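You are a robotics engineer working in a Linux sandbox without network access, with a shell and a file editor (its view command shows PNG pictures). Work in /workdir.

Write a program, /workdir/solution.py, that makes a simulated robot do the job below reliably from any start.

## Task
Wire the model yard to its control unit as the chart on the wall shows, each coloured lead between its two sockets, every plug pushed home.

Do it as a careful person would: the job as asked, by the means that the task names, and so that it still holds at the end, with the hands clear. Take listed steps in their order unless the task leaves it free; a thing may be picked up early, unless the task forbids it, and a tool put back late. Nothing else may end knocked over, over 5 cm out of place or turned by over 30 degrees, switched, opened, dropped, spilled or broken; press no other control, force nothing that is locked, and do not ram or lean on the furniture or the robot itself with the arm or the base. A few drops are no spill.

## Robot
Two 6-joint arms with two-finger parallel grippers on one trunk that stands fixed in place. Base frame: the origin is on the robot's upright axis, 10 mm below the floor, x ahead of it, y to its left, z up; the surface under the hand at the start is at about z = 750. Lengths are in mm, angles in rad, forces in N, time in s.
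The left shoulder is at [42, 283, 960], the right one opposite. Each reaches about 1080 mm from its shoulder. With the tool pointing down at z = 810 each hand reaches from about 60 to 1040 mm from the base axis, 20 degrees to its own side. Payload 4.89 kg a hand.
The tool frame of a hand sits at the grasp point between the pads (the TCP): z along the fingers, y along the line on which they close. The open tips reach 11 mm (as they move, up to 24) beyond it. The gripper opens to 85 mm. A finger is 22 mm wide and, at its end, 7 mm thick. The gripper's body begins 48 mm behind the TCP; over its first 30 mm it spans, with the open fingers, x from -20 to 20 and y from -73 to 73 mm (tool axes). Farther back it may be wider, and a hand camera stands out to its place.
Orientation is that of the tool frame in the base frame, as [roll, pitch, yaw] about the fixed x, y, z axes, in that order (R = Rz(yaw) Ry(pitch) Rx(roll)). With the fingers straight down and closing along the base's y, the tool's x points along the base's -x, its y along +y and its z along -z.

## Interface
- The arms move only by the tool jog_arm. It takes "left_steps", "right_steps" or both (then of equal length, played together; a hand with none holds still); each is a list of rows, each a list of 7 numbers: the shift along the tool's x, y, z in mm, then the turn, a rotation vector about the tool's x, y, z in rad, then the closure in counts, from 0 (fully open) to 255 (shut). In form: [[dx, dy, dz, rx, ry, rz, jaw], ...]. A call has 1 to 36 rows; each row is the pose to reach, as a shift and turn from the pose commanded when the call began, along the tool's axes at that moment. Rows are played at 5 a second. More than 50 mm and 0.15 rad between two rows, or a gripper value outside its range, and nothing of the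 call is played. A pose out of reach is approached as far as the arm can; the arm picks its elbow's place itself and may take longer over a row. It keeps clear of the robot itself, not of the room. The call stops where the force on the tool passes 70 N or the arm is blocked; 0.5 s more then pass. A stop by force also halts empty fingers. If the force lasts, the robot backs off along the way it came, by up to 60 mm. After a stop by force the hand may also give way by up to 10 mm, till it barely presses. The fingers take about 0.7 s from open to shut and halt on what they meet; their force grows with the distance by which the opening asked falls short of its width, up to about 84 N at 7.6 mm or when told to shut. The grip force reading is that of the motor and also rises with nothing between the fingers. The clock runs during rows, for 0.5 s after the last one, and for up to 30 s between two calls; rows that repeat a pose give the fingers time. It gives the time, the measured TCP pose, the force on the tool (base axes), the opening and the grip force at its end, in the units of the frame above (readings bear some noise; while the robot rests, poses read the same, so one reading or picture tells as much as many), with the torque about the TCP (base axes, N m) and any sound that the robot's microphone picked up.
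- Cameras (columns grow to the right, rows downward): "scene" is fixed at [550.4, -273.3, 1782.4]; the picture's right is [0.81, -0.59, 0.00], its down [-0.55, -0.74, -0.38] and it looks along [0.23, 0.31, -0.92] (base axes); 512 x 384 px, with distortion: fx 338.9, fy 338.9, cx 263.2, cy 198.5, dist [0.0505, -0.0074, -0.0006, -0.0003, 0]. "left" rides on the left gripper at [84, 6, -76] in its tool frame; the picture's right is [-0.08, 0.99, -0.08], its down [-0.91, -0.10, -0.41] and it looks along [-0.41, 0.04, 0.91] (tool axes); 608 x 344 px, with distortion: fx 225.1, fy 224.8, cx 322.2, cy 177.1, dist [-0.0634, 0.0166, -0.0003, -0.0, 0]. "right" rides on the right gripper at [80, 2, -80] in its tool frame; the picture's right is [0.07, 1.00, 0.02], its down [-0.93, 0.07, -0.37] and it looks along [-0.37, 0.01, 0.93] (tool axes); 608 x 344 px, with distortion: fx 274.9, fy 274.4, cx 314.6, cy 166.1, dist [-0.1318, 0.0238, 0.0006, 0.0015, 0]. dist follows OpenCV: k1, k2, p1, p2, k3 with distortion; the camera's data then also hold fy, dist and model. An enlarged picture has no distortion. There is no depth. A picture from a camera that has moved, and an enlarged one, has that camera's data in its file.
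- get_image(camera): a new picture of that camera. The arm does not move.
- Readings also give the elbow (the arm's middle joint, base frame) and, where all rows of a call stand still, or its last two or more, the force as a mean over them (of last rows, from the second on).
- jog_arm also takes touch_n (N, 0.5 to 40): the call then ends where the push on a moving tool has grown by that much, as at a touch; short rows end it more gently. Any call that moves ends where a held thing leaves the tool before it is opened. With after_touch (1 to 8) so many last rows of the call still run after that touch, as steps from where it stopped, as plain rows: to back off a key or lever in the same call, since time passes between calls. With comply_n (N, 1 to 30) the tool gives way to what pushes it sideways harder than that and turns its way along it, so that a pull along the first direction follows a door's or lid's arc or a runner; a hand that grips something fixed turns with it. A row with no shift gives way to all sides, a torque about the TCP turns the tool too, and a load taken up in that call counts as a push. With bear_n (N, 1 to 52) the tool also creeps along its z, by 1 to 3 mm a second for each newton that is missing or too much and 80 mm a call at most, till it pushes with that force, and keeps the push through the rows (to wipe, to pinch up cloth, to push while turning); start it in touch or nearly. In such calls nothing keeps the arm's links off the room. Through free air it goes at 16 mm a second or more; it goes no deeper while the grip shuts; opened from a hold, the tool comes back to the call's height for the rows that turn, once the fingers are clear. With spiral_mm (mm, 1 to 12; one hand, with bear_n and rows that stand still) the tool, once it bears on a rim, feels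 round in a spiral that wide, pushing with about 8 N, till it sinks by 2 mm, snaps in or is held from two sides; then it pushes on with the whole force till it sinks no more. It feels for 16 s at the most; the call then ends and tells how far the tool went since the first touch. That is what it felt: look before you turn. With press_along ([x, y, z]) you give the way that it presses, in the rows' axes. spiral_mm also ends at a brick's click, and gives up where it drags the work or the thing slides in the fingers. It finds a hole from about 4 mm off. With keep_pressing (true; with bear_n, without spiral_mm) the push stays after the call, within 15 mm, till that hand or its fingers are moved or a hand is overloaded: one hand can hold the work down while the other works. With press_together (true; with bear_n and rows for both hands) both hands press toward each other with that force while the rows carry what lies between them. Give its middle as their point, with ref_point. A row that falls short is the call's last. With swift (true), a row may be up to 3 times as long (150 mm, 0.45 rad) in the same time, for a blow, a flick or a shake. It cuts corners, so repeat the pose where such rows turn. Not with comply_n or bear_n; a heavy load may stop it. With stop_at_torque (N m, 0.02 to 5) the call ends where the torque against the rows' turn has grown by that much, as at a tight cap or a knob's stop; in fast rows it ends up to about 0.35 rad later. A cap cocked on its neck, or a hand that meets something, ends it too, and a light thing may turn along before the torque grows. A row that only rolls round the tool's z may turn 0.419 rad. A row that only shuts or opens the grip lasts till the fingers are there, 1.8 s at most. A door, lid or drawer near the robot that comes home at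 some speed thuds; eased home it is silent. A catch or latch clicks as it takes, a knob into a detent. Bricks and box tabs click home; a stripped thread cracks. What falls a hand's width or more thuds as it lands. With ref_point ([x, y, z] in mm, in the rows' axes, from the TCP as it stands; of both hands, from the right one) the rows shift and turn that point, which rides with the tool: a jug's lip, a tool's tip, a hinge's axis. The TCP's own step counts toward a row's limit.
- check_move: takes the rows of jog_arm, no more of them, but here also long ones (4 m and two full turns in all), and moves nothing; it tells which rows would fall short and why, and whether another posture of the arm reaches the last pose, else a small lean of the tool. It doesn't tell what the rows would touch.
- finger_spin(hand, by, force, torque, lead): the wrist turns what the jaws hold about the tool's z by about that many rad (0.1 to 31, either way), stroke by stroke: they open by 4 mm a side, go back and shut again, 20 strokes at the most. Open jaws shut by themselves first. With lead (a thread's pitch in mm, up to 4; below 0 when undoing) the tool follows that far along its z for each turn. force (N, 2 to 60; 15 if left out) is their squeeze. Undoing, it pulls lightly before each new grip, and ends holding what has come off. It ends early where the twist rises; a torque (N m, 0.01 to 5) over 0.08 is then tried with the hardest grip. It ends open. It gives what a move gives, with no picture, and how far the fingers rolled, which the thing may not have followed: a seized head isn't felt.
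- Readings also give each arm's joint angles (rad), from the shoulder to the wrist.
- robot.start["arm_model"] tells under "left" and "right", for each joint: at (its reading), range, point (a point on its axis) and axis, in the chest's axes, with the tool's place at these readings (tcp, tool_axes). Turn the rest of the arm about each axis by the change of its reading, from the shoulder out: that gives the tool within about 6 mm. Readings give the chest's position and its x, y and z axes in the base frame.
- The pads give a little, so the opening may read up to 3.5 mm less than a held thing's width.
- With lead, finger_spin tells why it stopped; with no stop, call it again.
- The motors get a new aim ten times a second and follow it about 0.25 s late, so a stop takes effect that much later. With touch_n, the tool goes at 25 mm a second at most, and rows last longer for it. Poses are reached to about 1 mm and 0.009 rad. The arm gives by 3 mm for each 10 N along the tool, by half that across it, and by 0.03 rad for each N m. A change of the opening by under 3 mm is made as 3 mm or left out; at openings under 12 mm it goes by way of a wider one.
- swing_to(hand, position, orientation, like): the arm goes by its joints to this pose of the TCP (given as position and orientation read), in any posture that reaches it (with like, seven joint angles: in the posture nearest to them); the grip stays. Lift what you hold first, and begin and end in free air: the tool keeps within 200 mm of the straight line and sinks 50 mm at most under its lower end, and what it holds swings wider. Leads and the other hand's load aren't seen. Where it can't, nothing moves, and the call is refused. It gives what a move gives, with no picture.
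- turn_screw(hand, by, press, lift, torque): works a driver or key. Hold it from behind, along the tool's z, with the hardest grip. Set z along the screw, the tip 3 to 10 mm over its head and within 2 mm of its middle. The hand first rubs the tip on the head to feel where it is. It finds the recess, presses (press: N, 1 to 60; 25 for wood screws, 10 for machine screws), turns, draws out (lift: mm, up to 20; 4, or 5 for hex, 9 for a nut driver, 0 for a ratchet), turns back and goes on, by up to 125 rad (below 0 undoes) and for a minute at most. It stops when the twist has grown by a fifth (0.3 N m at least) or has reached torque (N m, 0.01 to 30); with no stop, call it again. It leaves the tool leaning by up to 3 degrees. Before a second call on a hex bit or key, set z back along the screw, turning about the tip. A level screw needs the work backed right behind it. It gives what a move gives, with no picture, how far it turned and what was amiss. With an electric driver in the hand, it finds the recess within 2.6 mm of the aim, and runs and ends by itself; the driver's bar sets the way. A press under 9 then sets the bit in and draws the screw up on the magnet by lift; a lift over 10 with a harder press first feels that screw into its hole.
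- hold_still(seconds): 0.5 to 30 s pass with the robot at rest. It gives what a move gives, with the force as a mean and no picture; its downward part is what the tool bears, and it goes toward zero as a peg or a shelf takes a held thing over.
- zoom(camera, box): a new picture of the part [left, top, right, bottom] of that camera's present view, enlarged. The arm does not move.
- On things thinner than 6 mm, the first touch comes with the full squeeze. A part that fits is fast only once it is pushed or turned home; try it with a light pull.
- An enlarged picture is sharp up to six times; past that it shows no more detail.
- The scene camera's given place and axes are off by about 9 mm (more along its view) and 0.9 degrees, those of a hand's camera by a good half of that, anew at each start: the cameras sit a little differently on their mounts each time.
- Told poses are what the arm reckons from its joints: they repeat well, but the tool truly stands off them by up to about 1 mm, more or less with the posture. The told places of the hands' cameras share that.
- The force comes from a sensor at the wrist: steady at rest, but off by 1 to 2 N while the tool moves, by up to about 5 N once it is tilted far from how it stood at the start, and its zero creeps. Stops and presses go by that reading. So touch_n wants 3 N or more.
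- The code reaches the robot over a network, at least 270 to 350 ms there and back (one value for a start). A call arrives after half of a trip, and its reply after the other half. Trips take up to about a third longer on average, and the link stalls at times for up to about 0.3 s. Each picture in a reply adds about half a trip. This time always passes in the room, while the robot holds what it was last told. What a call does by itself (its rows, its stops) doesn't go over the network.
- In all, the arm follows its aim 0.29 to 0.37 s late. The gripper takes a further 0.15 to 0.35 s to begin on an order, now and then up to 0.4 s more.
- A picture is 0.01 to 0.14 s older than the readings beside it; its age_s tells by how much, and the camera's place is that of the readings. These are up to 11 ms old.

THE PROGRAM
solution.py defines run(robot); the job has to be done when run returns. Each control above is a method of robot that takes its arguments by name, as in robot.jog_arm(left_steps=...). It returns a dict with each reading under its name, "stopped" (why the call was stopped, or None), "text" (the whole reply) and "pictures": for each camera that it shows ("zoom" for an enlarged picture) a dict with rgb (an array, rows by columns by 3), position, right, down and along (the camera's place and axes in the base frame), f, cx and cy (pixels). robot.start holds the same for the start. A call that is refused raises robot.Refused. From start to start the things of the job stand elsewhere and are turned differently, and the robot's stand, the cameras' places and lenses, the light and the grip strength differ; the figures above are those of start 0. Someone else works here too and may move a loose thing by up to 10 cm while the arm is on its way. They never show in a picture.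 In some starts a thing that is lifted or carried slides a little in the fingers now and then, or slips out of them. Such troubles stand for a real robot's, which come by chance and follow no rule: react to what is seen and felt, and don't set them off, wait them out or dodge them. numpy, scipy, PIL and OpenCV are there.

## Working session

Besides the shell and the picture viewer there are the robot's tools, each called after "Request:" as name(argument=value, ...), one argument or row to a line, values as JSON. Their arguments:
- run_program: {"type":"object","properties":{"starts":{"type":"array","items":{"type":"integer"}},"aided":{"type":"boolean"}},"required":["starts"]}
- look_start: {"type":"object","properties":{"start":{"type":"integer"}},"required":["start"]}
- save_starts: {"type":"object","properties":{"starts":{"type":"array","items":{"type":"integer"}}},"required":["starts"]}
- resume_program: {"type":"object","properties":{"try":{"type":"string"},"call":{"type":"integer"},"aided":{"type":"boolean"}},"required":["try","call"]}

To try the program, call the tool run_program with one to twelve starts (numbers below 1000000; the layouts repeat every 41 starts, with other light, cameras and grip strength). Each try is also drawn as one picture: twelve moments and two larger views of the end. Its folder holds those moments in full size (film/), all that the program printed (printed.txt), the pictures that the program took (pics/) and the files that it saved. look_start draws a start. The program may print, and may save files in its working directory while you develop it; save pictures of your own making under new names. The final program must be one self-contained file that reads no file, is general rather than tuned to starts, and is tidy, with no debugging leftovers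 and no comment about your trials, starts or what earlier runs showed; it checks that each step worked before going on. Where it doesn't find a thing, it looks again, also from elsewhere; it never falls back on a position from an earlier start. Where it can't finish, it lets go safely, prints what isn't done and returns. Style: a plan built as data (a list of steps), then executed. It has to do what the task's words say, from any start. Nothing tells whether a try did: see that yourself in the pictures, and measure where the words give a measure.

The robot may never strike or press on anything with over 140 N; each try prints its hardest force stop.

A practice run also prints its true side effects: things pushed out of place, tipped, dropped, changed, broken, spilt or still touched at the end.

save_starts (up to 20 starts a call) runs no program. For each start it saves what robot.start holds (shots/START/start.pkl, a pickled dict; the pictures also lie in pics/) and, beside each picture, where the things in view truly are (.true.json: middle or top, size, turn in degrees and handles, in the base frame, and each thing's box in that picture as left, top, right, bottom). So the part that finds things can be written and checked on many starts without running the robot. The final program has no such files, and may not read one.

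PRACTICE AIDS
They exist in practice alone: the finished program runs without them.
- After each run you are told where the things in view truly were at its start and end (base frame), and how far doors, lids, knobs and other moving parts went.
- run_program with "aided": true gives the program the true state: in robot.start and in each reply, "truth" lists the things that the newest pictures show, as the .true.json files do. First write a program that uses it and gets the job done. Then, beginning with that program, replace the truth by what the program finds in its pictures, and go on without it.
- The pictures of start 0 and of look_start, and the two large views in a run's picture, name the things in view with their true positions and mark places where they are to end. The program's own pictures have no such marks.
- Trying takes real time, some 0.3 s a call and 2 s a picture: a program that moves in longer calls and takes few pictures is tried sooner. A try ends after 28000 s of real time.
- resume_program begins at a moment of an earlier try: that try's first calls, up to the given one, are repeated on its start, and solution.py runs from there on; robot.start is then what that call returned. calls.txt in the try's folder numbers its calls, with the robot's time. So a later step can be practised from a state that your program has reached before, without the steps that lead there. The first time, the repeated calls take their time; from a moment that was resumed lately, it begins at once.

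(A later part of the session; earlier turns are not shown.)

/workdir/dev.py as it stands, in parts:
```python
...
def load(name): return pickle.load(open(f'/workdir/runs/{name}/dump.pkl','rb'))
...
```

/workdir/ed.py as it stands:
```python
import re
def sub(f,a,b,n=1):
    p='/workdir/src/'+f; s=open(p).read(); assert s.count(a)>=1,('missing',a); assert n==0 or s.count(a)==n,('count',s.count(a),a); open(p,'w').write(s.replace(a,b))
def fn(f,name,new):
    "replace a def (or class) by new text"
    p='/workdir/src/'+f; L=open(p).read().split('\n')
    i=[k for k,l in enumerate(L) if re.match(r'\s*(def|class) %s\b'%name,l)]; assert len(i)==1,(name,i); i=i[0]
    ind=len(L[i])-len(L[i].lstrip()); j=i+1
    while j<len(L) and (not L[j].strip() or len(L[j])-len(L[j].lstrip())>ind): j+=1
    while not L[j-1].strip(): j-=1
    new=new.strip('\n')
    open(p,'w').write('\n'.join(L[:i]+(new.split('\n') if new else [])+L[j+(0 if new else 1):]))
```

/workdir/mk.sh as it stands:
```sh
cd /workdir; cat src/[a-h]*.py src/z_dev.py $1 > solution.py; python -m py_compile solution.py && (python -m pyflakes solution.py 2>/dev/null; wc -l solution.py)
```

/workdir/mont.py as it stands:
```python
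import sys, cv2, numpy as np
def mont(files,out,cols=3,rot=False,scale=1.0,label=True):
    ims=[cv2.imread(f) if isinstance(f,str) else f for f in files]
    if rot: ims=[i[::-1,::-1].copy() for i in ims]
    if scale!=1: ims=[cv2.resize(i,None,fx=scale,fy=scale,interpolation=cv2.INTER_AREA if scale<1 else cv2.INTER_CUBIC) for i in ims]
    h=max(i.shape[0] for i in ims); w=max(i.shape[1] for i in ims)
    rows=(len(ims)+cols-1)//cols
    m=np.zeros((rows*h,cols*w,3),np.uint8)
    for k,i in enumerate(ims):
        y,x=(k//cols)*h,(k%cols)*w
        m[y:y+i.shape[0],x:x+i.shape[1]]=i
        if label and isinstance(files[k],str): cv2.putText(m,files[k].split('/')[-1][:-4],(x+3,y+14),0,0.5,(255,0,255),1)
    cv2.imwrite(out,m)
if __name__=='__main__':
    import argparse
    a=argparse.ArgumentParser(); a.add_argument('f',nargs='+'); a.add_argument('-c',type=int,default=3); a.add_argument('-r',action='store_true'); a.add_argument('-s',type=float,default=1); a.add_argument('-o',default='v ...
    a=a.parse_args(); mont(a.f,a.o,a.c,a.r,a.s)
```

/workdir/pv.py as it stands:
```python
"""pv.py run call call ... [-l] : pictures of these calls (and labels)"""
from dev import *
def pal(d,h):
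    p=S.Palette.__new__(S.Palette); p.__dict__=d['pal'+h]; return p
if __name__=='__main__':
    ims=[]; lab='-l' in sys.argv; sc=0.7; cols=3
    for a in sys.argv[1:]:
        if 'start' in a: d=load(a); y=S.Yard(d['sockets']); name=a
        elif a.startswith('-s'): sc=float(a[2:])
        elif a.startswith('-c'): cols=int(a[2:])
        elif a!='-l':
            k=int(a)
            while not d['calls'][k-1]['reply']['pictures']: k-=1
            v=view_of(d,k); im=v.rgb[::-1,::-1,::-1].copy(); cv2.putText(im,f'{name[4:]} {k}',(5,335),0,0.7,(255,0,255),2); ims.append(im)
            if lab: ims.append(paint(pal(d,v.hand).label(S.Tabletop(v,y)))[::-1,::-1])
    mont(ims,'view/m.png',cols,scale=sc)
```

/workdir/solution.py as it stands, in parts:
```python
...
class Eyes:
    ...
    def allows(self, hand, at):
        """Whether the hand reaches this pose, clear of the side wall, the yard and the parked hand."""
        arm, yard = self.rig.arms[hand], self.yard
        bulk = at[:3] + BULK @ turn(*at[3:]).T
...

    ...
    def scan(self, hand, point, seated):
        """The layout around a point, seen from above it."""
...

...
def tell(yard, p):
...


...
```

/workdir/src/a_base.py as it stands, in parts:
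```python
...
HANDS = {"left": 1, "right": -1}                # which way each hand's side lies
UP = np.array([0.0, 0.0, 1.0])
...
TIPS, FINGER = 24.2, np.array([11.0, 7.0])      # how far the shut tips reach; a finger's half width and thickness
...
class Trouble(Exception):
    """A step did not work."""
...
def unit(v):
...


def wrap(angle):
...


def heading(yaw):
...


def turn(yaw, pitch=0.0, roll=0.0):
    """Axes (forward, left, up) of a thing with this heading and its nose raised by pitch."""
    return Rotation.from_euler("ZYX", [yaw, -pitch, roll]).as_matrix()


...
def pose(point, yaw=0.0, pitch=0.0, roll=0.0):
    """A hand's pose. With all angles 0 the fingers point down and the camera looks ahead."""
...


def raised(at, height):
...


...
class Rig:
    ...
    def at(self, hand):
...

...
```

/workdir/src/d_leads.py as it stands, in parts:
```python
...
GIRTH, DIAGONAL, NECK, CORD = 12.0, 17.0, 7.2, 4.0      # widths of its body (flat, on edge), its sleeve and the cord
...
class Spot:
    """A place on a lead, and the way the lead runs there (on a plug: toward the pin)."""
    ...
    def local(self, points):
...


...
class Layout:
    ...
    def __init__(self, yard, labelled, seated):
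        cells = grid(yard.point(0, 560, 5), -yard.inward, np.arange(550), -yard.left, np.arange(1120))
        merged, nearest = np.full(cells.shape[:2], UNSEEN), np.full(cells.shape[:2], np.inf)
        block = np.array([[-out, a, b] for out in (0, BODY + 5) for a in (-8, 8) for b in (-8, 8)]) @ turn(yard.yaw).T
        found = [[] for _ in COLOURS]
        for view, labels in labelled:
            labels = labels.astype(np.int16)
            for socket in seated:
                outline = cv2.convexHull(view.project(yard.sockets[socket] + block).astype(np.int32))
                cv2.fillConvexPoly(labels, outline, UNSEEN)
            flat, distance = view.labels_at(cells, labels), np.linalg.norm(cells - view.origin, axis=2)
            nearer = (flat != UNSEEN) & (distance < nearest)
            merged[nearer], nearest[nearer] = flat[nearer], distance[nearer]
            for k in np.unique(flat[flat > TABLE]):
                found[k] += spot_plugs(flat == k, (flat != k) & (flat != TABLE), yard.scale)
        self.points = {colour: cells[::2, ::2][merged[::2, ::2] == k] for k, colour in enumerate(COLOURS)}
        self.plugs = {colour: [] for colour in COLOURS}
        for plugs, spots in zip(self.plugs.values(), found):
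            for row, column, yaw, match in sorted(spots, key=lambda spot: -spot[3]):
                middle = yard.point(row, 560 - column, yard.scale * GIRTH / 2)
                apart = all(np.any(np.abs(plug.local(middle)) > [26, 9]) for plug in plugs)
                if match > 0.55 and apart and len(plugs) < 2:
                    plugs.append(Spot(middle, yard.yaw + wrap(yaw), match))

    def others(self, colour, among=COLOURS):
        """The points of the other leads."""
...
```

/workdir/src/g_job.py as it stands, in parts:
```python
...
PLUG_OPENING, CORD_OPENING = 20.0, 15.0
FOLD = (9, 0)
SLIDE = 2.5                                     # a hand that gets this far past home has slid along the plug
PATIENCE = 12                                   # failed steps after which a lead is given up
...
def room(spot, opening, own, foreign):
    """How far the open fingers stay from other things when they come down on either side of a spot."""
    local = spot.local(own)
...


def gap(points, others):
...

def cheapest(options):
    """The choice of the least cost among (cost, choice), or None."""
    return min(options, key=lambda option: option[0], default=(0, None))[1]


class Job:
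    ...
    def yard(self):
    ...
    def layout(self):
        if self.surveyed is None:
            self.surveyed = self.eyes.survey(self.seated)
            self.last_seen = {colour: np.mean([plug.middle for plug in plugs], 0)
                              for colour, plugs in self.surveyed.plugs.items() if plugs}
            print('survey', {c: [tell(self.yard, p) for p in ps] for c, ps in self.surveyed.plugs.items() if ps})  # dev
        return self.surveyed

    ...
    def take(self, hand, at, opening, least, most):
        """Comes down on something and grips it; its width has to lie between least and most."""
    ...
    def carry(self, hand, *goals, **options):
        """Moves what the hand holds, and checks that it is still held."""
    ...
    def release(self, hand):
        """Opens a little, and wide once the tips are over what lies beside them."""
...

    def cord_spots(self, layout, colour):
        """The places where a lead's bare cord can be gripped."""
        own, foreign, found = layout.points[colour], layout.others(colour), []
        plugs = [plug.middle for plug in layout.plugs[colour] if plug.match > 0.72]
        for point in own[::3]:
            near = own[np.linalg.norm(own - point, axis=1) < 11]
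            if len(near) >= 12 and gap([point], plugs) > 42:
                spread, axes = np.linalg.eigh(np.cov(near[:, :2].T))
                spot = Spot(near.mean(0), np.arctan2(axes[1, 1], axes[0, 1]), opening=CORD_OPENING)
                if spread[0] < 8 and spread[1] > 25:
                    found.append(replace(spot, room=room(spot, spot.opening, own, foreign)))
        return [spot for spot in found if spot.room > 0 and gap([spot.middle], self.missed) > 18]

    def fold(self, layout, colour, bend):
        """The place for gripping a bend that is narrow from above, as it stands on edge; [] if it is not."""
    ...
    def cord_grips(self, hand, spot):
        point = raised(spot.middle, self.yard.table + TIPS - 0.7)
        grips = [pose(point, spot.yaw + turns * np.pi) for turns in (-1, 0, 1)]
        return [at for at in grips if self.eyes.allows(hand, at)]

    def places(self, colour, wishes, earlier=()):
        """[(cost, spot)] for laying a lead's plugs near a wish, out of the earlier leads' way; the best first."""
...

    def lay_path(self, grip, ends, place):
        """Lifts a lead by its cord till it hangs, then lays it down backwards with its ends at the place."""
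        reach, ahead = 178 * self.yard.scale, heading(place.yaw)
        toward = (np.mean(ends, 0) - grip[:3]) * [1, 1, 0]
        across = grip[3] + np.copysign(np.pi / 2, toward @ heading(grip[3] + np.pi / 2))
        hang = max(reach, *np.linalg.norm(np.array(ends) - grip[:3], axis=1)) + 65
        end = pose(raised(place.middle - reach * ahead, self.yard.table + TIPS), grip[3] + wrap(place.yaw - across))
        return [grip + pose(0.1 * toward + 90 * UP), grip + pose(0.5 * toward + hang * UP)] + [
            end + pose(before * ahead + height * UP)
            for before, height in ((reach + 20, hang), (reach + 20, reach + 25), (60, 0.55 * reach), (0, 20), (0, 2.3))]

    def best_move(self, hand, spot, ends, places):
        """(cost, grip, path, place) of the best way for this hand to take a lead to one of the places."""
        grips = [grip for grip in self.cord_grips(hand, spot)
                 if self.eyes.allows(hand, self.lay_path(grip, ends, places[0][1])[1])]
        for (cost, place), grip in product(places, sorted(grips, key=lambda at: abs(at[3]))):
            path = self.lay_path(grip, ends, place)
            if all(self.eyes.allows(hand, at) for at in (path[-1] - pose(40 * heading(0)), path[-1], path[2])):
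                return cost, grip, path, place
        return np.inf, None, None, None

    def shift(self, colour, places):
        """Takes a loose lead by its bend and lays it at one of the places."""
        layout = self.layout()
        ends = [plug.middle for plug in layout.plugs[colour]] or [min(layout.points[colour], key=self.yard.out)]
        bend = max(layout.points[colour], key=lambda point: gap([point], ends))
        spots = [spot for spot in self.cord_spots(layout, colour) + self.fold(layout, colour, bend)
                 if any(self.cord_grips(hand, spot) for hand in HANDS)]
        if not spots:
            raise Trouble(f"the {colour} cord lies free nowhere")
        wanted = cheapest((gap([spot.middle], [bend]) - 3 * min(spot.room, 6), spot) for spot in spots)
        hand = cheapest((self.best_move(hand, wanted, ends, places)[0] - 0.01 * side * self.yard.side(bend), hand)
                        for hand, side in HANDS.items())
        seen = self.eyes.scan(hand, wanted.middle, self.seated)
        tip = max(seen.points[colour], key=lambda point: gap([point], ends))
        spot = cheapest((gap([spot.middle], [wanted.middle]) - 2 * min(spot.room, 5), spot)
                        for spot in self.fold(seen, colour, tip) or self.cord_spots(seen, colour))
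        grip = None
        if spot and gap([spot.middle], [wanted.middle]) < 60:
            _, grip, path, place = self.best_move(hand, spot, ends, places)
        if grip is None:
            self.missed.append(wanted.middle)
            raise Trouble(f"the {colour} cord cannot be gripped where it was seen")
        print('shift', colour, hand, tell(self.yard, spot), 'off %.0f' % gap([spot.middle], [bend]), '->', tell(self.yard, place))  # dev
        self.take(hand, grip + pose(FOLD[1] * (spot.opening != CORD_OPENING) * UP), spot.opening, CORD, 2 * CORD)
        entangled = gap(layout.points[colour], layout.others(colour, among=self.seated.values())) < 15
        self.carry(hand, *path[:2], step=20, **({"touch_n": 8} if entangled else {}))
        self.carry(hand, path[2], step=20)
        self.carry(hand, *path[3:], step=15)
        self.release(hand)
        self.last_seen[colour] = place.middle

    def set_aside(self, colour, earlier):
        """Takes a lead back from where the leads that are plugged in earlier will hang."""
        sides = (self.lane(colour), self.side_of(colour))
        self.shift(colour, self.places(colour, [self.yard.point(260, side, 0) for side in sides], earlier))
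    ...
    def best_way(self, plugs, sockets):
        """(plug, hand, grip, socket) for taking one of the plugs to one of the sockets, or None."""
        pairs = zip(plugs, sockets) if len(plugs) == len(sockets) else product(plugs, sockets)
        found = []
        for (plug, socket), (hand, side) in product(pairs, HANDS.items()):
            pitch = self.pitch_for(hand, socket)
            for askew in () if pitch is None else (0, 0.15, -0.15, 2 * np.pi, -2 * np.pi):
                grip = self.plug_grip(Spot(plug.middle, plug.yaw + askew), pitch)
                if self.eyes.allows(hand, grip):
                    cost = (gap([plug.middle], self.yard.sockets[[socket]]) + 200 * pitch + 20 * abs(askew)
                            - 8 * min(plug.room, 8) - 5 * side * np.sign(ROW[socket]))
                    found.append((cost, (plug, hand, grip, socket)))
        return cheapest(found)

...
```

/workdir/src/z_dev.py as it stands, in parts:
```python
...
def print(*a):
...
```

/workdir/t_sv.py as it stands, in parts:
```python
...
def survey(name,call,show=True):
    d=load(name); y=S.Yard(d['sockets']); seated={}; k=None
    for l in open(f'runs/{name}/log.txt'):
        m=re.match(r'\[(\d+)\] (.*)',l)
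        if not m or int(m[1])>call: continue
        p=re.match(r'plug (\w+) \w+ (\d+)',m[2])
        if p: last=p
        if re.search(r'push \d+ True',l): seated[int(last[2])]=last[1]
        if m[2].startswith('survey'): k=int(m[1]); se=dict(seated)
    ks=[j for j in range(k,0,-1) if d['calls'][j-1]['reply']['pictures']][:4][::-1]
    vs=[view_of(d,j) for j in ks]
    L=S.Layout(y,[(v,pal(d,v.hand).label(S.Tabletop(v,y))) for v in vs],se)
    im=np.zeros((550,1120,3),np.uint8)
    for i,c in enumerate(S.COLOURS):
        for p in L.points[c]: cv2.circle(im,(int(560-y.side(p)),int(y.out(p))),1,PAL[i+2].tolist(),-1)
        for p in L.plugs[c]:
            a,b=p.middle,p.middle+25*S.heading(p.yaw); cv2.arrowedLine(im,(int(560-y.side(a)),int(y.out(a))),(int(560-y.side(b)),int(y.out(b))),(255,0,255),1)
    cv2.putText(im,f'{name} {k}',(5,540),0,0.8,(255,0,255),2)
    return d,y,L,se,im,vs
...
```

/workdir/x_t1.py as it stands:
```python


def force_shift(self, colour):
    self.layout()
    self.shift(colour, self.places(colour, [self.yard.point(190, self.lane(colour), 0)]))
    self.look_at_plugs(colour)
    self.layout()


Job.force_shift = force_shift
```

```bash
cd /workdir && sed -i 's/ \$1 > / "$@" > /' mk.sh && for n in 021_start21 022_start21; do echo "## $n"; grep -E "orange" runs/$n/log.txt | grep -v -E "survey|PLAN|\{|==" | sed 's/ m0.00//g' | cut -c1-170; done; echo; grep -E "red" runs/023_start13/log.txt | grep -v -E "survey|PLAN|\{|==" | sed 's/ m0.00//g'| cut -c1-170; echo; grep -E " red " runs/020_start12/log.txt | grep -v -E "survey|PLAN|\{|==" | sed 's/ m0.00//g'| cut -c1-170; python - <<'EOF'
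from dev import *
d=load('021_start21')
print([(k+1,c['reply'].get('heard')) for k,c in enumerate(d['calls']) if c['reply'].get('heard')])
EOF
```

```text
## 021_start21
[65]   fold orange o283 s-306 a58 width 27 room 8
[68]   fold orange o275 s-299 a53 width 17 room 16
[68] shift orange right o275 s-299 a53 off 20 -> o195 s-195 a0
[80] scan orange 195 -195 [('o223 s-100 a31 m0.86', 12), ('o225 s-141 a4 m0.85', 9)]
[82] scan orange 224 -121 [('o226 s-141 a4 m0.95', 9), ('o223 s-100 a31 m0.94', 12)]
[82] plug orange right 8 pitch 0.00
[100] scan orange 208 -139 []
[112] scan orange 31 -141 [('o32 s-141 a-27 m0.96', 4)]
[112] nudge orange right o77 s-117 a-13 [-51.962 -30.      0.   ]
[125] scan orange 78 -180 [('o54 s-184 a-21 m0.95', 15), ('o38 s-134 a18 m0.92', 20)]
[125] plug orange right 11 pitch 0.00
[484]   home? 11 orange 0.05 0.85 [0.19 0.   0.18 0.55 0.77 0.42]
[486]   home? 8 orange 0.02 0.08 [0.34 0.25 0.16 0.35 0.53 0.17]
[536] scan orange 65 -161 [('o65 s-159 a72 m0.87', 12)]
[536] nudge orange right o80 s-206 a72 [-17.5    30.311   0.   ]
[549] scan orange 87 -132 [('o93 s-141 a87 m0.94', 25)]
[549] plug orange right 8 pitch 0.00
[572]   home? 11 orange 0.04 0.85 [0.19 0.   0.18 0.55 0.77 0.42]
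[574]   home? 8 orange 0.31 0.77 [0.2  0.06 0.15 0.51 0.72 0.37]
## 022_start21
[68] scan orange 210 -197 [('o179 s-201 a-0 m0.74', 0), ('o258 s-193 a172 m0.56', 24)]
[70] scan orange 219 -197 [('o179 s-201 a-0 m0.70', 0)]
[70] nudge orange right o315 s-192 a-1 [-51.962 -30.      0.   ]
[83] scan orange 225 -240 [('o225 s-222 a9 m0.76', -2), ('o249 s-213 a13 m0.58', -7)]
[83] plug_in: no orange plug lies free
[92]   fold orange o423 s-237 a6 width 7 room 50
[95]   fold orange o419 s-235 a3 width 8 room 50
[95] shift orange right o419 s-235 a3 off 13 -> o195 s-195 a0
[111] scan orange 195 -195 [('o192 s-273 a-18 m0.96', 4), ('o225 s-283 a-28 m0.96', -1)]
[113] scan orange 208 -278 [('o191 s-273 a-17 m0.83', 5), ('o225 s-283 a-27 m0.83', 0)]
[113] plug orange right 11 pitch 0.00
[133] scan orange 206 -283 [('o171 s-256 a-44 m0.66', 0), ('o108 s-373 a-64 m0.65', 48)]
[135] scan orange 139 -315 [('o104 s-378 a-61 m0.99', 44), ('o178 s-251 a-45 m0.73', 7)]
[135] plug orange right 8 pitch 0.00
[156] scan orange 147 -309 [('o103 s-379 a-61 m0.97', 48)]
[158] scan orange 103 -379 [('o103 s-378 a-61 m0.99', 46), ('o175 s-254 a-45 m0.66', 5)]
[160] scan orange 139 -316 [('o103 s-378 a-61 m0.98', 48)]
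[162] scan orange 103 -378 [('o103 s-378 a-61 m0.97', 46), ('o174 s-255 a-45 m0.60', 4)]
[162] plug orange right 8 pitch 0.00
[514]   home? 11 orange 0.05 0.86 [0.18 0.01 0.2  0.55 0.77 0.43]
[516]   home? 8 orange 0.20 0.77 [0.19 0.07 0.16 0.5  0.72 0.38]

[65]   fold red o105 s209 a-127 width 87 room -6
[68]   fold red o105 s208 a-123 width 88 room -7
[68] shift red left o100 s214 a162 off 2 -> o195 s180 a0
[81] scan red 195 180 [('o129 s147 a18 m0.96', 50)]
[83] scan red 129 147 [('o130 s147 a19 m0.96', 50)]
[83] plug red left 4 pitch 0.00
[101] scan red 120 141 []
[113] scan red 311 232 [('o311 s232 a122 m0.95', 50)]
[113] plug red left 0 pitch 0.00
[496]   home? 0 red 0.06 0.87 [0.12 0.17 0.36 0.82 0.84 0.47]
[498]   home? 4 red 0.24 0.78 [0.12 0.17 0.36 0.82 0.83 0.47]

[287]   fold red o149 s2 a67 width 30 room 23
[290]   fold red o155 s24 a59 width 9 room 50
[290] shift red right o155 s24 a59 off 30 -> o195 s180 a0
[306] scan red 195 180 [('o242 s128 a-6 m0.80', -7), ('o214 s111 a-20 m0.70', 8)]
[308] scan red 228 120 [('o242 s129 a-7 m0.82', -7), ('o213 s112 a-20 m0.69', 8)]
[308] nudge red left o288 s138 a-18 [17.5   30.311  0.   ]
[321] scan red 232 162 [('o209 s133 a-28 m0.84', 6), ('o230 s162 a-7 m0.80', -5)]
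[321] plug red right 4 pitch 0.00
[378] scan red 212 154 [('o205 s164 a112 m0.96', 50)]
[378] plug red left 0 pitch 0.12
[732]   home? 0 red 0.08 0.86 [0.01 0.15 0.37 0.77 0.86 0.52]
[734]   home? 4 red 0.11 0.78 [0.07 0.19 0.41 0.83 0.92 0.58]
[(93, 'snap'), (119, 'pop'), (133, 'snap'), (226, 'snap'), (247, 'snap'), (276, 'snap'), (296, 'snap'), (322, 'snap'), (339, 'snap'), (384, 'snap'), (402, 'snap'), (448, 'snap'), (471, 'snap'), (559, 'snap')]
```

```bash
cd /workdir && python pv.py 021_start21 68 82 100 112 022_start21 95 113 135 020_start12 290 308 023_start13 68 81 113 -c4 -s0.55
```

```text
(no output)
```

View /workdir/view/m.png

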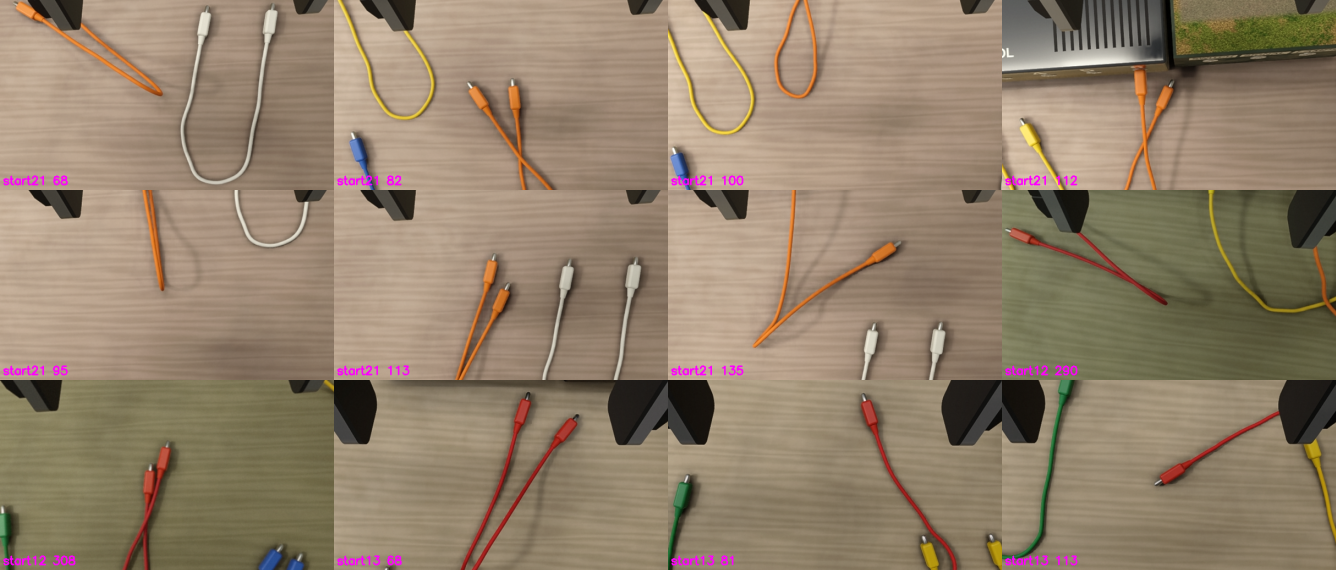

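```bash
cd /workdir && cat > /tmp/e2.py <<'EOF'
import sys; sys.path.insert(0,'/workdir')
from ed import *
sub('g_job.py','FOLD = (9, 0)\n','')
sub('d_leads.py','''        for plugs, spots in zip(self.plugs.values(), found):
''','''        for (colour, plugs), spots in zip(self.plugs.items(), found):
''')
sub('d_leads.py','apart and len(plugs) < 2:','apart and len(plugs) + list(seated.values()).count(colour) < 2:')
fn('g_job.py','cord_spots','''
    def cord_spots(self, layout, colour):
        """The places where the fingertips can go to grip a lead's bare cord."""
        own, foreign, found = layout.points[colour], layout.others(colour), []
        plugs = [plug.middle for plug in layout.plugs[colour] if plug.match > 0.72]
        for point in own[::3]:
            near = own[np.linalg.norm(own - point, axis=1) < 11]
            if len(near) >= 12 and gap([point], plugs) > 42:
                spread, axes = np.linalg.eigh(np.cov(near[:, :2].T))
                spot = Spot(raised(near.mean(0), self.yard.table - 0.7), bearing(axes[:, 1]), opening=CORD_OPENING)
                if spread[0] < 8 and spread[1] > 25:
                    found.append(replace(spot, room=room(spot, spot.opening, own, foreign)))
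        return [spot for spot in found if spot.room > 0 and gap([spot.middle], self.missed) > 18]
''')
fn('g_job.py','fold','''
    def upper_strand(self, layout, colour, bend):
        """The places for gripping the top of a bend that stands on edge, and so looks narrow from above."""
        own, found = layout.points[colour], []
        way = own[np.linalg.norm(own - bend, axis=1) < 70].mean(0) - bend
        for distance in (35, 55) if np.linalg.norm(way) > 25 else ():
            spot = Spot(raised(bend + distance * unit(way), self.yard.table + 12), bearing(way))
            along, across = np.abs(spot.local(own)).T
            width = 2 * across[along < FINGER[0]].max(initial=0)
            if 0 < width < 32:
                found.append(replace(spot, opening=width + 14, room=room(spot, width + 14, own, layout.others(colour))))
            print('  fold', colour, tell(self.yard, spot), 'width %.0f' % width)  # dev
        return [spot for spot in found if gap([spot.middle], self.missed) > 25]
''')
sub('g_job.py','''        point = raised(spot.middle, self.yard.table + TIPS - 0.7)
        grips = [pose(point, spot.yaw + turns * np.pi) for turns in (-1, 0, 1)]
''','''        grips = [pose(spot.middle + TIPS * UP, spot.yaw + turns * np.pi) for turns in (-1, 0, 1)]
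''')
sub('a_base.py','''def turn(yaw''','''def bearing(way):
    return np.arctan2(way[1], way[0])


def turn(yaw''')
fn('g_job.py','lay_path','''
    def lay_path(self, grip, ends, bend, place):
        """Lifts a lead by its cord till it hangs, then lays it down flat, with its ends at the place."""
        uneven, ahead = np.linalg.norm((grip[:3] - bend)[:2]), heading(place.yaw)
        reach = 178 * self.yard.scale + uneven
        toward = (np.mean(ends, 0) - grip[:3]) * [1, 1, 0]
        across = grip[3] + np.copysign(np.pi / 2, toward @ heading(grip[3] + np.pi / 2))
        end = pose(place.middle - (reach - uneven / 2) * ahead + TIPS * UP, grip[3] + wrap(place.yaw - across))
        return [grip + pose(0.1 * toward + 90 * UP), grip + pose(0.5 * toward + (reach + 65) * UP)] + [
            end + pose(before * ahead + height * UP) for before, height in (
                (reach + 20, reach + 65), (reach + 20, reach + 25), (60, 0.55 * reach), (0, 20), (0, 2.3))]
''')
fn('g_job.py','best_move','''
    def best_move(self, hand, spot, ends, bend, places):
        """(cost, grip, path, place) of the best way for this hand to take a lead to one of the places."""
        grips = [grip for grip in self.cord_grips(hand, spot)
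                 if self.eyes.allows(hand, self.lay_path(grip, ends, bend, places[0][1])[1])]
        for (cost, place), grip in product(places, sorted(grips, key=lambda at: abs(at[3]))):
            path = self.lay_path(grip, ends, bend, place)
            if all(self.eyes.allows(hand, at) for at in (path[-1] - pose(40 * heading(0)), path[-1], path[2])):
                return cost, grip, path, place
        return np.inf, None, None, None
''')
fn('g_job.py','shift','''
    def shift(self, colour, places):
        """Takes a loose lead by its bend and lays it at one of the places."""
        layout = self.layout()
        if not len(layout.points[colour]):
            raise Trouble(f"the {colour} lead was not seen")
        ends = [plug.middle for plug in layout.plugs[colour]] or [min(layout.points[colour], key=self.yard.out)]
        bend = farthest(layout.points[colour], ends)
        wanted = cheapest((gap([spot.middle], [bend]) - 3 * min(spot.room, 6), spot)
                          for spot in self.cord_spots(layout, colour) + self.upper_strand(layout, colour, bend)
                          if any(self.cord_grips(hand, spot) for hand in HANDS))
        if wanted is None:
            raise Trouble(f"the {colour} cord lies free nowhere")
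        hand = cheapest((self.best_move(hand, wanted, ends, bend, places)[0] - 0.01 * side * self.yard.side(bend), hand)
                        for hand, side in HANDS.items())
        seen = self.eyes.scan(hand, wanted.middle, self.seated)
        spots = self.cord_spots(seen, colour)
        if len(seen.points[colour]) and gap([tip := farthest(seen.points[colour], ends)], [bend]) < 45:
            spots = self.upper_strand(seen, colour, tip)[::-1][:1] or spots
        spot = cheapest((gap([spot.middle], [wanted.middle]) - 2 * min(spot.room, 5), spot) for spot in spots)
        grip = None
        if spot and gap([spot.middle], [wanted.middle]) < 95:
            _, grip, path, place = self.best_move(hand, spot, ends, bend, places)
        if grip is None:
            self.missed.append(wanted.middle)
            raise Trouble(f"the {colour} cord cannot be gripped where it was seen")
        print('shift', colour, hand, tell(self.yard, spot), 'off %.0f open %.0f' % (gap([spot.middle], [bend]), spot.opening), '->', tell(self.yard, place))  # dev
        self.take(hand, grip, spot.opening, CORD, CORD)
        self.carry(hand, *path[:2], step=20, touch_n=8)
        self.carry(hand, path[2], step=20)
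        self.carry(hand, *path[3:], step=15)
        self.release(hand)
        self.last_seen[colour] = place.middle
''')
sub('g_job.py','''def cheapest(options):''','''def farthest(points, others):
    return points[cKDTree(others).query(points)[0].argmax()]


def cheapest(options):''')
sub('g_job.py','''            self.last_seen = {colour: np.mean([plug.middle for plug in plugs], 0)
                              for colour, plugs in self.surveyed.plugs.items() if plugs}
''','''            self.last_seen = {colour: np.mean([plug.middle for plug in self.surveyed.plugs[colour]] or points, 0)
                              for colour, points in self.surveyed.points.items() if len(points)}
''')
sub('g_job.py','- 8 * min(plug.room, 8) - 5','- 8 * min(plug.room, 8) - 300 * min(plug.match, 0.9) - 5')
EOF
python /tmp/e2.py && sed -i "s/\[:4\]\[::-1\]/[:(4 if name<'020' else 6)][::-1]/" t_sv.py && sh mk.sh x_t1.py x_res.py && tail -3 solution.py
```

```text
1400 solution.py
    else:
        job.execute([(getattr(job, s[0]), *s[1:]) for s in steps])
    print('END', job.rig.reading['time'], len(job.seated), job.inspected, Counter(c['reply'].get('heard') for c in robot.calls))
```

Request:
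resume_program(
  try="019_start12",
  call=203,
)

```text
start 12: the program ran to its end; ended at 501 s after 38 calls; force stops 0; side effects: none; picture: runs/024_start12/film.png
truly, at the start (base frame, mm): green lead middle [643.0, 119.0, 745.0]; green plug middle [752.0, 149.0, 748.0], turned -89.0 degrees; green plug middle [753.0, 93.0, 748.0], turned -89.0 degrees; red lead middle [731.0, -53.0, 746.0]; red plug middle [825.0, 12.0, 748.0], turned -69.0 degrees; red plug middle [842.0, -40.0, 748.0], turned -70.0 degrees; yellow lead middle [710.0, -91.0, 745.0]; yellow plug middle [824.0, -120.0, 748.0], turned -114.0 degrees; yellow plug middle [790.0, -162.0, 748.0], turned -117.0 degrees; blue lead middle [624.0, -274.0, 747.0]; blue plug middle [724.0, -234.0, 748.0], turned -84.0 degrees; blue plug middle [741.0, -292.0, 748.0], turned -93.0 degrees; orange lead middle [614.0, -294.0, 745.0]; orange plug middle [722.0, -335.0, 748.0], turned -119.0 degrees; orange plug middle [686.0, -376.0, 748.0], turned -124.0 degrees; white lead middle [643.0, -415.0, 744.0]
truly, at the end (base frame, mm): green lead middle [567.0, 209.0, 745.0]; green plug middle [683.0, 221.0, 748.0], turned -104.0 degrees; green plug middle [665.0, 152.0, 748.0], turned -99.0 degrees; red lead middle [564.0, 64.0, 747.0]; red plug middle [705.0, 34.0, 748.0], turned -111.0 degrees; red plug middle [560.0, -50.0, 751.0], turned -130.0 degrees; yellow lead middle [414.0, -221.0, 746.0]; yellow plug middle [505.0, -233.0, 748.0], turned -97.0 degrees; yellow plug middle [534.0, -203.0, 748.0], turned -81.0 degrees; blue lead middle [460.0, -50.0, 746.0]; blue plug middle [543.0, -119.0, 748.0], turned -144.0 degrees; blue plug middle [525.0, -138.0, 748.0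], turned -133.0 degrees; orange lead middle [705.0, -376.0, 762.0]; orange plug middle [821.0, -317.0, 784.0], turned -104.0 degrees; orange plug middle [784.0, -482.0, 785.0], turned -104.0 degrees; white lead middle [457.0, -486.0, 744.0]
```

Request:
resume_program(
  try="019_start21",
  call=97,
)

```text
start 21: the program ran to its end; ended at 259 s after 35 calls; force stops 0; side effects: none; picture: runs/025_start21/film.png
truly, at the start (base frame, mm): green lead middle [597.0, 118.0, 743.0]; green plug middle [704.0, 151.0, 746.0], turned -87.0 degrees; green plug middle [707.0, 95.0, 746.0], turned -87.0 degrees; red lead middle [696.0, 70.0, 742.0]; red plug middle [812.0, 75.0, 746.0], turned -132.0 degrees; red plug middle [775.0, 33.0, 746.0], turned -132.0 degrees; yellow lead middle [662.0, -125.0, 744.0]; yellow plug middle [772.0, -84.0, 746.0], turned -81.0 degrees; yellow plug middle [766.0, -132.0, 746.0], turned -77.0 degrees; blue lead middle [615.0, -200.0, 744.0]; blue plug middle [716.0, -191.0, 746.0], turned -108.0 degrees; blue plug middle [726.0, -243.0, 746.0], turned -99.0 degrees; orange lead middle [535.0, -305.0, 744.0]; orange plug middle [639.0, -259.0, 746.0], turned -77.0 degrees; orange plug middle [647.0, -314.0, 746.0], turned -80.0 degrees; white lead middle [538.0, -380.0, 743.0]
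truly, at the end (base frame, mm): green lead middle [597.0, 118.0, 743.0]; green plug middle [704.0, 151.0, 746.0], turned -87.0 degrees; green plug middle [707.0, 95.0, 746.0], turned -87.0 degrees; red lead middle [696.0, 70.0, 742.0]; red plug middle [812.0, 75.0, 746.0], turned -132.0 degrees; red plug middle [775.0, 33.0, 746.0], turned -132.0 degrees; yellow lead middle [666.0, -131.0, 743.0]; yellow plug middle [772.0, -84.0, 746.0], turned -79.0 degrees; yellow plug middle [771.0, -133.0, 746.0], turned -74.0 degrees; blue lead middle [452.0, -43.0, 743.0]; blue plug middle [548.0, 20.0, 746.0], turned -79.0 degrees; blue plug middle [569.0, -71.0, 746.0], turned -84.0 degrees; orange lead middle [437.0, -303.0, 742.0]; orange plug middle [432.0, -158.0, 746.0], turned -11.0 degrees; orange plug middle [582.0, -334.0, 746.0], turned -94.0 degrees; white lead middle [460.0, -474.0, 743.0]
```

Request:
resume_program(
  try="019_start21",
  call=161,
)

```text
start 21: the program ran to its end; ended at 384 s after 38 calls; force stops 0; side effects: none; picture: runs/026_start21/film.png
truly, at the start (base frame, mm): green lead middle [597.0, 118.0, 743.0]; green plug middle [704.0, 151.0, 746.0], turned -87.0 degrees; green plug middle [707.0, 95.0, 746.0], turned -87.0 degrees; red lead middle [696.0, 70.0, 742.0]; red plug middle [812.0, 75.0, 746.0], turned -132.0 degrees; red plug middle [775.0, 33.0, 746.0], turned -132.0 degrees; yellow lead middle [662.0, -125.0, 744.0]; yellow plug middle [772.0, -84.0, 746.0], turned -81.0 degrees; yellow plug middle [766.0, -132.0, 746.0], turned -77.0 degrees; blue lead middle [615.0, -200.0, 744.0]; blue plug middle [716.0, -191.0, 746.0], turned -108.0 degrees; blue plug middle [726.0, -243.0, 746.0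], turned -99.0 degrees; orange lead middle [535.0, -305.0, 744.0]; orange plug middle [639.0, -259.0, 746.0], turned -77.0 degrees; orange plug middle [647.0, -314.0, 746.0], turned -80.0 degrees; white lead middle [538.0, -380.0, 743.0]
truly, at the end (base frame, mm): green lead middle [597.0, 118.0, 743.0]; green plug middle [704.0, 151.0, 746.0], turned -87.0 degrees; green plug middle [707.0, 95.0, 746.0], turned -87.0 degrees; red lead middle [696.0, 70.0, 742.0]; red plug middle [812.0, 75.0, 746.0], turned -132.0 degrees; red plug middle [775.0, 33.0, 746.0], turned -132.0 degrees; yellow lead middle [666.0, -131.0, 743.0]; yellow plug middle [772.0, -84.0, 746.0], turned -79.0 degrees; yellow plug middle [771.0, -133.0, 746.0], turned -74.0 degrees; blue lead middle [452.0, -43.0, 743.0]; blue plug middle [548.0, 20.0, 746.0], turned -79.0 degrees; blue plug middle [569.0, -71.0, 746.0], turned -84.0 degrees; orange lead middle [434.0, -267.0, 752.0]; orange plug middle [487.0, -184.0, 746.0], turned -127.0 degrees; orange plug middle [540.0, -210.0, 746.0], turned -49.0 degrees; white lead middle [460.0, -474.0, 743.0]
```

```bash
cd /workdir && for n in 024_start12 025_start21 026_start21; do grep -v survey runs/$n/log.txt | sed 's/ m0.00//g' | cut -c1-170; echo; done; python t_sv.py 024_start12 10 38 025_start21 10 35 026_start21 10 38 -s0.55 -c2
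```

```text
[0] resumed 019_start12 203 {11: 'orange', 8: 'orange'}
[0] == 414s force_shift red
[9]   fold red o138 s26 a66 width 30
[9]   fold red o130 s44 a66 width 33
[12]   fold red o142 s45 a62 width 7
[12]   fold red o132 s63 a62 width 10
[12] shift red right o132 s63 a62 off 72 open 24 -> o195 s165 a0
[18] took right [-0.987  0.769 -0.018 -0.001 -0.     0.004] 0.4 [ 1.2 -0.2  0. ]
[29] scan red 195 165 [('o211 s193 a-7 m0.84', 50)]
[38] END 499.4 2 False Counter({None: 38})

[0] resumed 019_start21 97 {}
[0] == 184s force_shift orange
[9]   fold orange o270 s-288 a54 width 23
[9]   fold orange o258 s-271 a54 width 26
[12]   fold orange o259 s-280 a53 width 17
[12]   fold orange o247 s-264 a53 width 20
[12] shift orange right o247 s-264 a53 off 68 open 34 -> o195 s-195 a0
[16] took right [ 0.008 -0.167  0.394  0.001 -0.002  0.001] 2.4 [-0.4 -0.1  0.5]
[26] scan orange 195 -195 [('o215 s-213 a6 m0.90', 50)]
[35] END 257.6 0 False Counter({None: 35})

[0] resumed 019_start21 161 {}
[0] == 306s force_shift orange
[12] shift orange right o334 s-192 a181 off 60 open 15 -> o195 s-195 a0
[17] took right [ 0.796 -0.18   0.094 -0.005 -0.003  0.001] 3.2 [-0.5  0.   0.3]
[27] scan orange 195 -195 [('o279 s-98 a38 m0.75', 50)]
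[29] scan orange 279 -98 [('o336 s-82 a63 m0.97', 18), ('o279 s-98 a36 m0.97', 24)]
[38] END 383.2 0 False Counter({None: 38})
```

View /workdir/view/s.png

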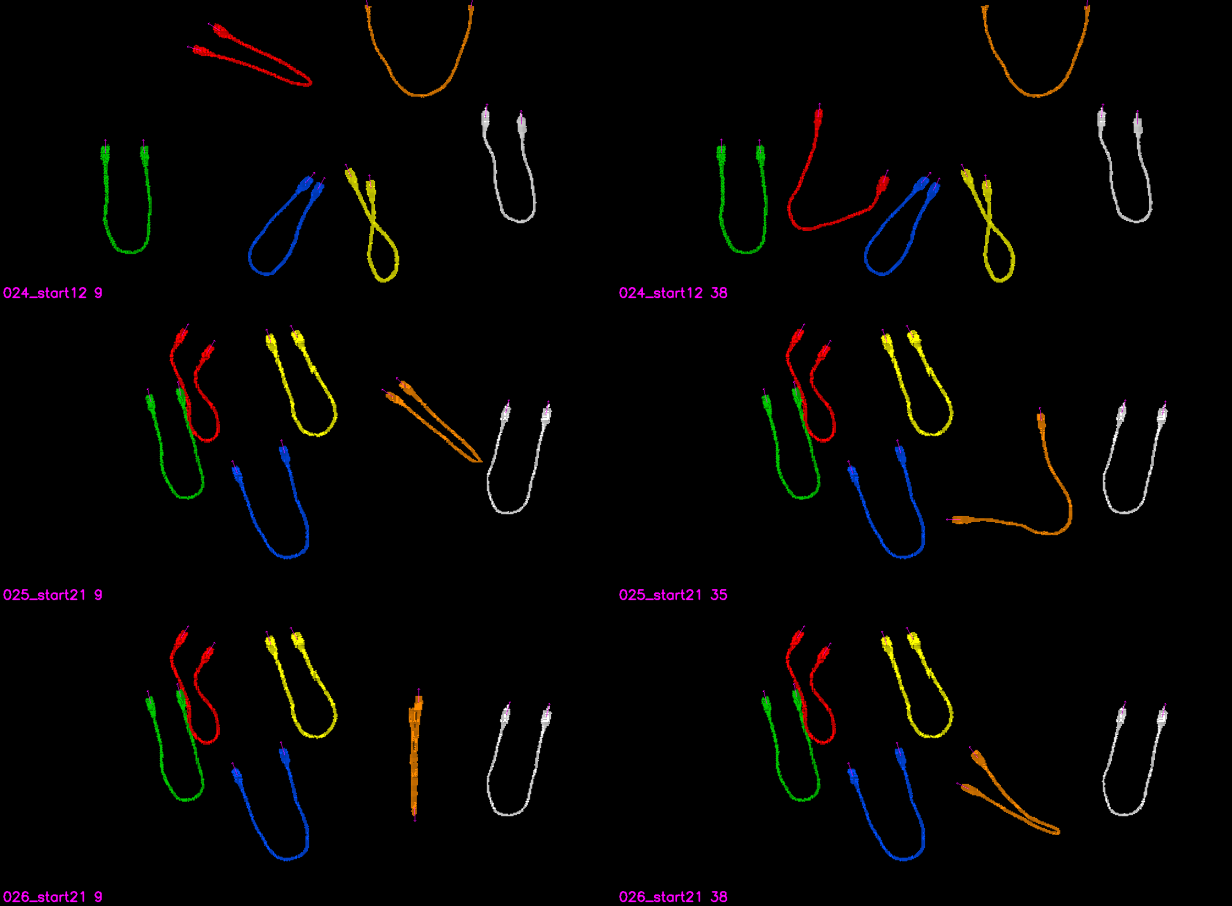

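```bash
cd /workdir && cat > /tmp/e3.py <<'EOF'
import sys; sys.path.insert(0,'/workdir')
from ed import *
fn('g_job.py','upper_strand','''
    def upper_strand(self, layout, colour, bend):
        """[the place for gripping the top of a bend] if it stands on edge, and so looks narrow from above."""
        own = layout.points[colour]
        way = own[np.linalg.norm(own - bend, axis=1) < 70].mean(0) - bend
        spot = Spot(bend + 38 * heading(bearing(way)), bearing(way))
        along, across = np.abs(spot.local(own)).T
        width = 2 * across[along < FINGER[0]].max(initial=0)
        if not (0 < width < 32 and np.linalg.norm(way) > 25 and gap([spot.middle], self.missed) > 25):
            return []
        spot = Spot(raised(spot.middle, self.yard.table + 18 - width / 4), spot.yaw, opening=width + 14)
        print('  fold', colour, tell(self.yard, spot), 'width %.0f' % width)  # dev
        return [replace(spot, room=room(spot, spot.opening, own, layout.others(colour)))]
''')
sub('g_job.py','self.upper_strand(seen, colour, tip)[::-1][:1] or spots','self.upper_strand(seen, colour, tip) or spots')
sub('g_job.py','gap([spot.middle], [wanted.middle]) < 95','gap([spot.middle], [wanted.middle]) < 80')
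sub('g_job.py','''        ends = [plug.middle for plug in layout.plugs[colour]] or [min(layout.points[colour], key=self.yard.out)]
''','''        plugs = [plug for k, plug in enumerate(layout.plugs[colour]) if k == 0 or plug.match > 0.76]
        ends = [plug.middle for plug in plugs] or [min(layout.points[colour], key=self.yard.out)]
''')
EOF
python /tmp/e3.py && sh mk.sh x_t1.py x_res.py
```

```text
1401 solution.py
```

Request:
resume_program(
  try="019_start12",
  call=569,
)

```text
start 12: the program ran to its end; ended at 1154 s after 0 calls; force stops 0; side effects: none; picture: runs/027_start12/film.png
truly, at the start (base frame, mm): green lead middle [643.0, 119.0, 745.0]; green plug middle [752.0, 149.0, 748.0], turned -89.0 degrees; green plug middle [753.0, 93.0, 748.0], turned -89.0 degrees; red lead middle [731.0, -53.0, 746.0]; red plug middle [825.0, 12.0, 748.0], turned -69.0 degrees; red plug middle [842.0, -40.0, 748.0], turned -70.0 degrees; yellow lead middle [710.0, -91.0, 745.0]; yellow plug middle [824.0, -120.0, 748.0], turned -114.0 degrees; yellow plug middle [790.0, -162.0, 748.0], turned -117.0 degrees; blue lead middle [624.0, -274.0, 747.0]; blue plug middle [724.0, -234.0, 748.0], turned -84.0 degrees; blue plug middle [741.0, -292.0, 748.0], turned -93.0 degrees; orange lead middle [614.0, -294.0, 745.0]; orange plug middle [722.0, -335.0, 748.0], turned -119.0 degrees; orange plug middle [686.0, -376.0, 748.0], turned -124.0 degrees; white lead middle [643.0, -415.0, 744.0]
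truly, at the end (base frame, mm): green lead middle [494.0, -144.0, 745.0]; green plug middle [612.0, -164.0, 748.0], turned -118.0 degrees; green plug middle [570.0, -225.0, 748.0], turned -114.0 degrees; red lead middle [586.0, -24.0, 756.0]; red plug middle [701.0, -23.0, 748.0], turned -7.0 degrees; red plug middle [688.0, -36.0, 748.0], turned -8.0 degrees; yellow lead middle [729.0, -304.0, 765.0]; yellow plug middle [844.0, -223.0, 784.0], turned -104.0 degrees; yellow plug middle [795.0, -435.0, 785.0], turned -104.0 degrees; blue lead middle [786.0, -4.0, 754.0]; blue plug middle [902.0, 35.0, 748.0], turned -94.0 degrees; blue plug middle [879.0, -83.0, 784.0], turned -104.0 degrees; orange lead middle [705.0, -376.0, 762.0]; orange plug middle [821.0, -317.0, 784.0], turned -104.0 degrees; orange plug middle [784.0, -481.0, 785.0], turned -104.0 degrees; white lead middle [457.0, -486.0, 744.0]
```

Request:
resume_program(
  try="019_start21",
  call=97,
)

```text
start 21: the program ran to its end; ended at 223 s after 23 calls; force stops 0; side effects: none; picture: runs/028_start21/film.png
truly, at the start (base frame, mm): green lead middle [597.0, 118.0, 743.0]; green plug middle [704.0, 151.0, 746.0], turned -87.0 degrees; green plug middle [707.0, 95.0, 746.0], turned -87.0 degrees; red lead middle [696.0, 70.0, 742.0]; red plug middle [812.0, 75.0, 746.0], turned -132.0 degrees; red plug middle [775.0, 33.0, 746.0], turned -132.0 degrees; yellow lead middle [662.0, -125.0, 744.0]; yellow plug middle [772.0, -84.0, 746.0], turned -81.0 degrees; yellow plug middle [766.0, -132.0, 746.0], turned -77.0 degrees; blue lead middle [615.0, -200.0, 744.0]; blue plug middle [716.0, -191.0, 746.0], turned -108.0 degrees; blue plug middle [726.0, -243.0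, 746.0], turned -99.0 degrees; orange lead middle [535.0, -305.0, 744.0]; orange plug middle [639.0, -259.0, 746.0], turned -77.0 degrees; orange plug middle [647.0, -314.0, 746.0], turned -80.0 degrees; white lead middle [538.0, -380.0, 743.0]
truly, at the end (base frame, mm): green lead middle [597.0, 118.0, 743.0]; green plug middle [704.0, 151.0, 746.0], turned -87.0 degrees; green plug middle [707.0, 95.0, 746.0], turned -87.0 degrees; red lead middle [696.0, 70.0, 742.0]; red plug middle [812.0, 75.0, 746.0], turned -132.0 degrees; red plug middle [775.0, 33.0, 746.0], turned -132.0 degrees; yellow lead middle [666.0, -131.0, 743.0]; yellow plug middle [772.0, -84.0, 746.0], turned -79.0 degrees; yellow plug middle [771.0, -133.0, 746.0], turned -74.0 degrees; blue lead middle [452.0, -43.0, 743.0]; blue plug middle [548.0, 20.0, 746.0], turned -79.0 degrees; blue plug middle [569.0, -71.0, 746.0], turned -84.0 degrees; orange lead middle [561.0, -367.0, 764.0]; orange plug middle [635.0, -286.0, 747.0], turned -130.0 degrees; orange plug middle [647.0, -311.0, 746.0], turned -52.0 degrees; white lead middle [460.0, -474.0, 743.0]
```

Request:
resume_program(
  try="019_start21",
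  call=161,
)

```text
start 21: the program ran to its end; ended at 344 s after 23 calls; force stops 0; side effects: none; picture: runs/029_start21/film.png
truly, at the start (base frame, mm): green lead middle [597.0, 118.0, 743.0]; green plug middle [704.0, 151.0, 746.0], turned -87.0 degrees; green plug middle [707.0, 95.0, 746.0], turned -87.0 degrees; red lead middle [696.0, 70.0, 742.0]; red plug middle [812.0, 75.0, 746.0], turned -132.0 degrees; red plug middle [775.0, 33.0, 746.0], turned -132.0 degrees; yellow lead middle [662.0, -125.0, 744.0]; yellow plug middle [772.0, -84.0, 746.0], turned -81.0 degrees; yellow plug middle [766.0, -132.0, 746.0], turned -77.0 degrees; blue lead middle [615.0, -200.0, 744.0]; blue plug middle [716.0, -191.0, 746.0], turned -108.0 degrees; blue plug middle [726.0, -243.0, 746.0], turned -99.0 degrees; orange lead middle [535.0, -305.0, 744.0]; orange plug middle [639.0, -259.0, 746.0], turned -77.0 degrees; orange plug middle [647.0, -314.0, 746.0], turned -80.0 degrees; white lead middle [538.0, -380.0, 743.0]
truly, at the end (base frame, mm): green lead middle [597.0, 118.0, 743.0]; green plug middle [704.0, 151.0, 746.0], turned -87.0 degrees; green plug middle [707.0, 95.0, 746.0], turned -87.0 degrees; red lead middle [696.0, 70.0, 742.0]; red plug middle [812.0, 75.0, 746.0], turned -132.0 degrees; red plug middle [775.0, 33.0, 746.0], turned -132.0 degrees; yellow lead middle [666.0, -131.0, 743.0]; yellow plug middle [772.0, -84.0, 746.0], turned -79.0 degrees; yellow plug middle [771.0, -133.0, 746.0], turned -74.0 degrees; blue lead middle [452.0, -43.0, 743.0]; blue plug middle [548.0, 20.0, 746.0], turned -79.0 degrees; blue plug middle [569.0, -71.0, 746.0], turned -84.0 degrees; orange lead middle [503.0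, -300.0, 752.0]; orange plug middle [599.0, -313.0, 746.0], turned 173.0 degrees; orange plug middle [619.0, -328.0, 746.0], turned 172.0 degrees; white lead middle [460.0, -474.0, 743.0]
```

Request:
resume_program(
  try="019_start12",
  call=158,
)

```text
start 12: the program ran to its end; ended at 396 s after 37 calls; force stops 0; side effects: none; picture: runs/030_start12/film.png
truly, at the start (base frame, mm): green lead middle [643.0, 119.0, 745.0]; green plug middle [752.0, 149.0, 748.0], turned -89.0 degrees; green plug middle [753.0, 93.0, 748.0], turned -89.0 degrees; red lead middle [731.0, -53.0, 746.0]; red plug middle [825.0, 12.0, 748.0], turned -69.0 degrees; red plug middle [842.0, -40.0, 748.0], turned -70.0 degrees; yellow lead middle [710.0, -91.0, 745.0]; yellow plug middle [824.0, -120.0, 748.0], turned -114.0 degrees; yellow plug middle [790.0, -162.0, 748.0], turned -117.0 degrees; blue lead middle [624.0, -274.0, 747.0]; blue plug middle [724.0, -234.0, 748.0], turned -84.0 degrees; blue plug middle [741.0, -292.0, 748.0], turned -93.0 degrees; orange lead middle [614.0, -294.0, 745.0]; orange plug middle [722.0, -335.0, 748.0], turned -119.0 degrees; orange plug middle [686.0, -376.0, 748.0], turned -124.0 degrees; white lead middle [643.0, -415.0, 744.0]
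truly, at the end (base frame, mm): green lead middle [643.0, 119.0, 745.0]; green plug middle [752.0, 149.0, 748.0], turned -89.0 degrees; green plug middle [753.0, 93.0, 748.0], turned -89.0 degrees; red lead middle [752.0, -79.0, 765.0]; red plug middle [824.0, 12.0, 748.0], turned 134.0 degrees; red plug middle [842.0, -37.0, 751.0], turned 28.0 degrees; yellow lead middle [435.0, -198.0, 746.0]; yellow plug middle [431.0, -305.0, 748.0], turned 41.0 degrees; yellow plug middle [586.0, -228.0, 748.0], turned 73.0 degrees; blue lead middle [460.0, -50.0, 746.0]; blue plug middle [543.0, -119.0, 748.0], turned -144.0 degrees; blue plug middle [525.0, -138.0, 748.0], turned -133.0 degrees; orange lead middle [705.0, -376.0, 762.0]; orange plug middle [821.0, -317.0, 784.0], turned -104.0 degrees; orange plug middle [784.0, -482.0, 785.0], turned -104.0 degrees; white lead middle [457.0, -486.0, 744.0]
```

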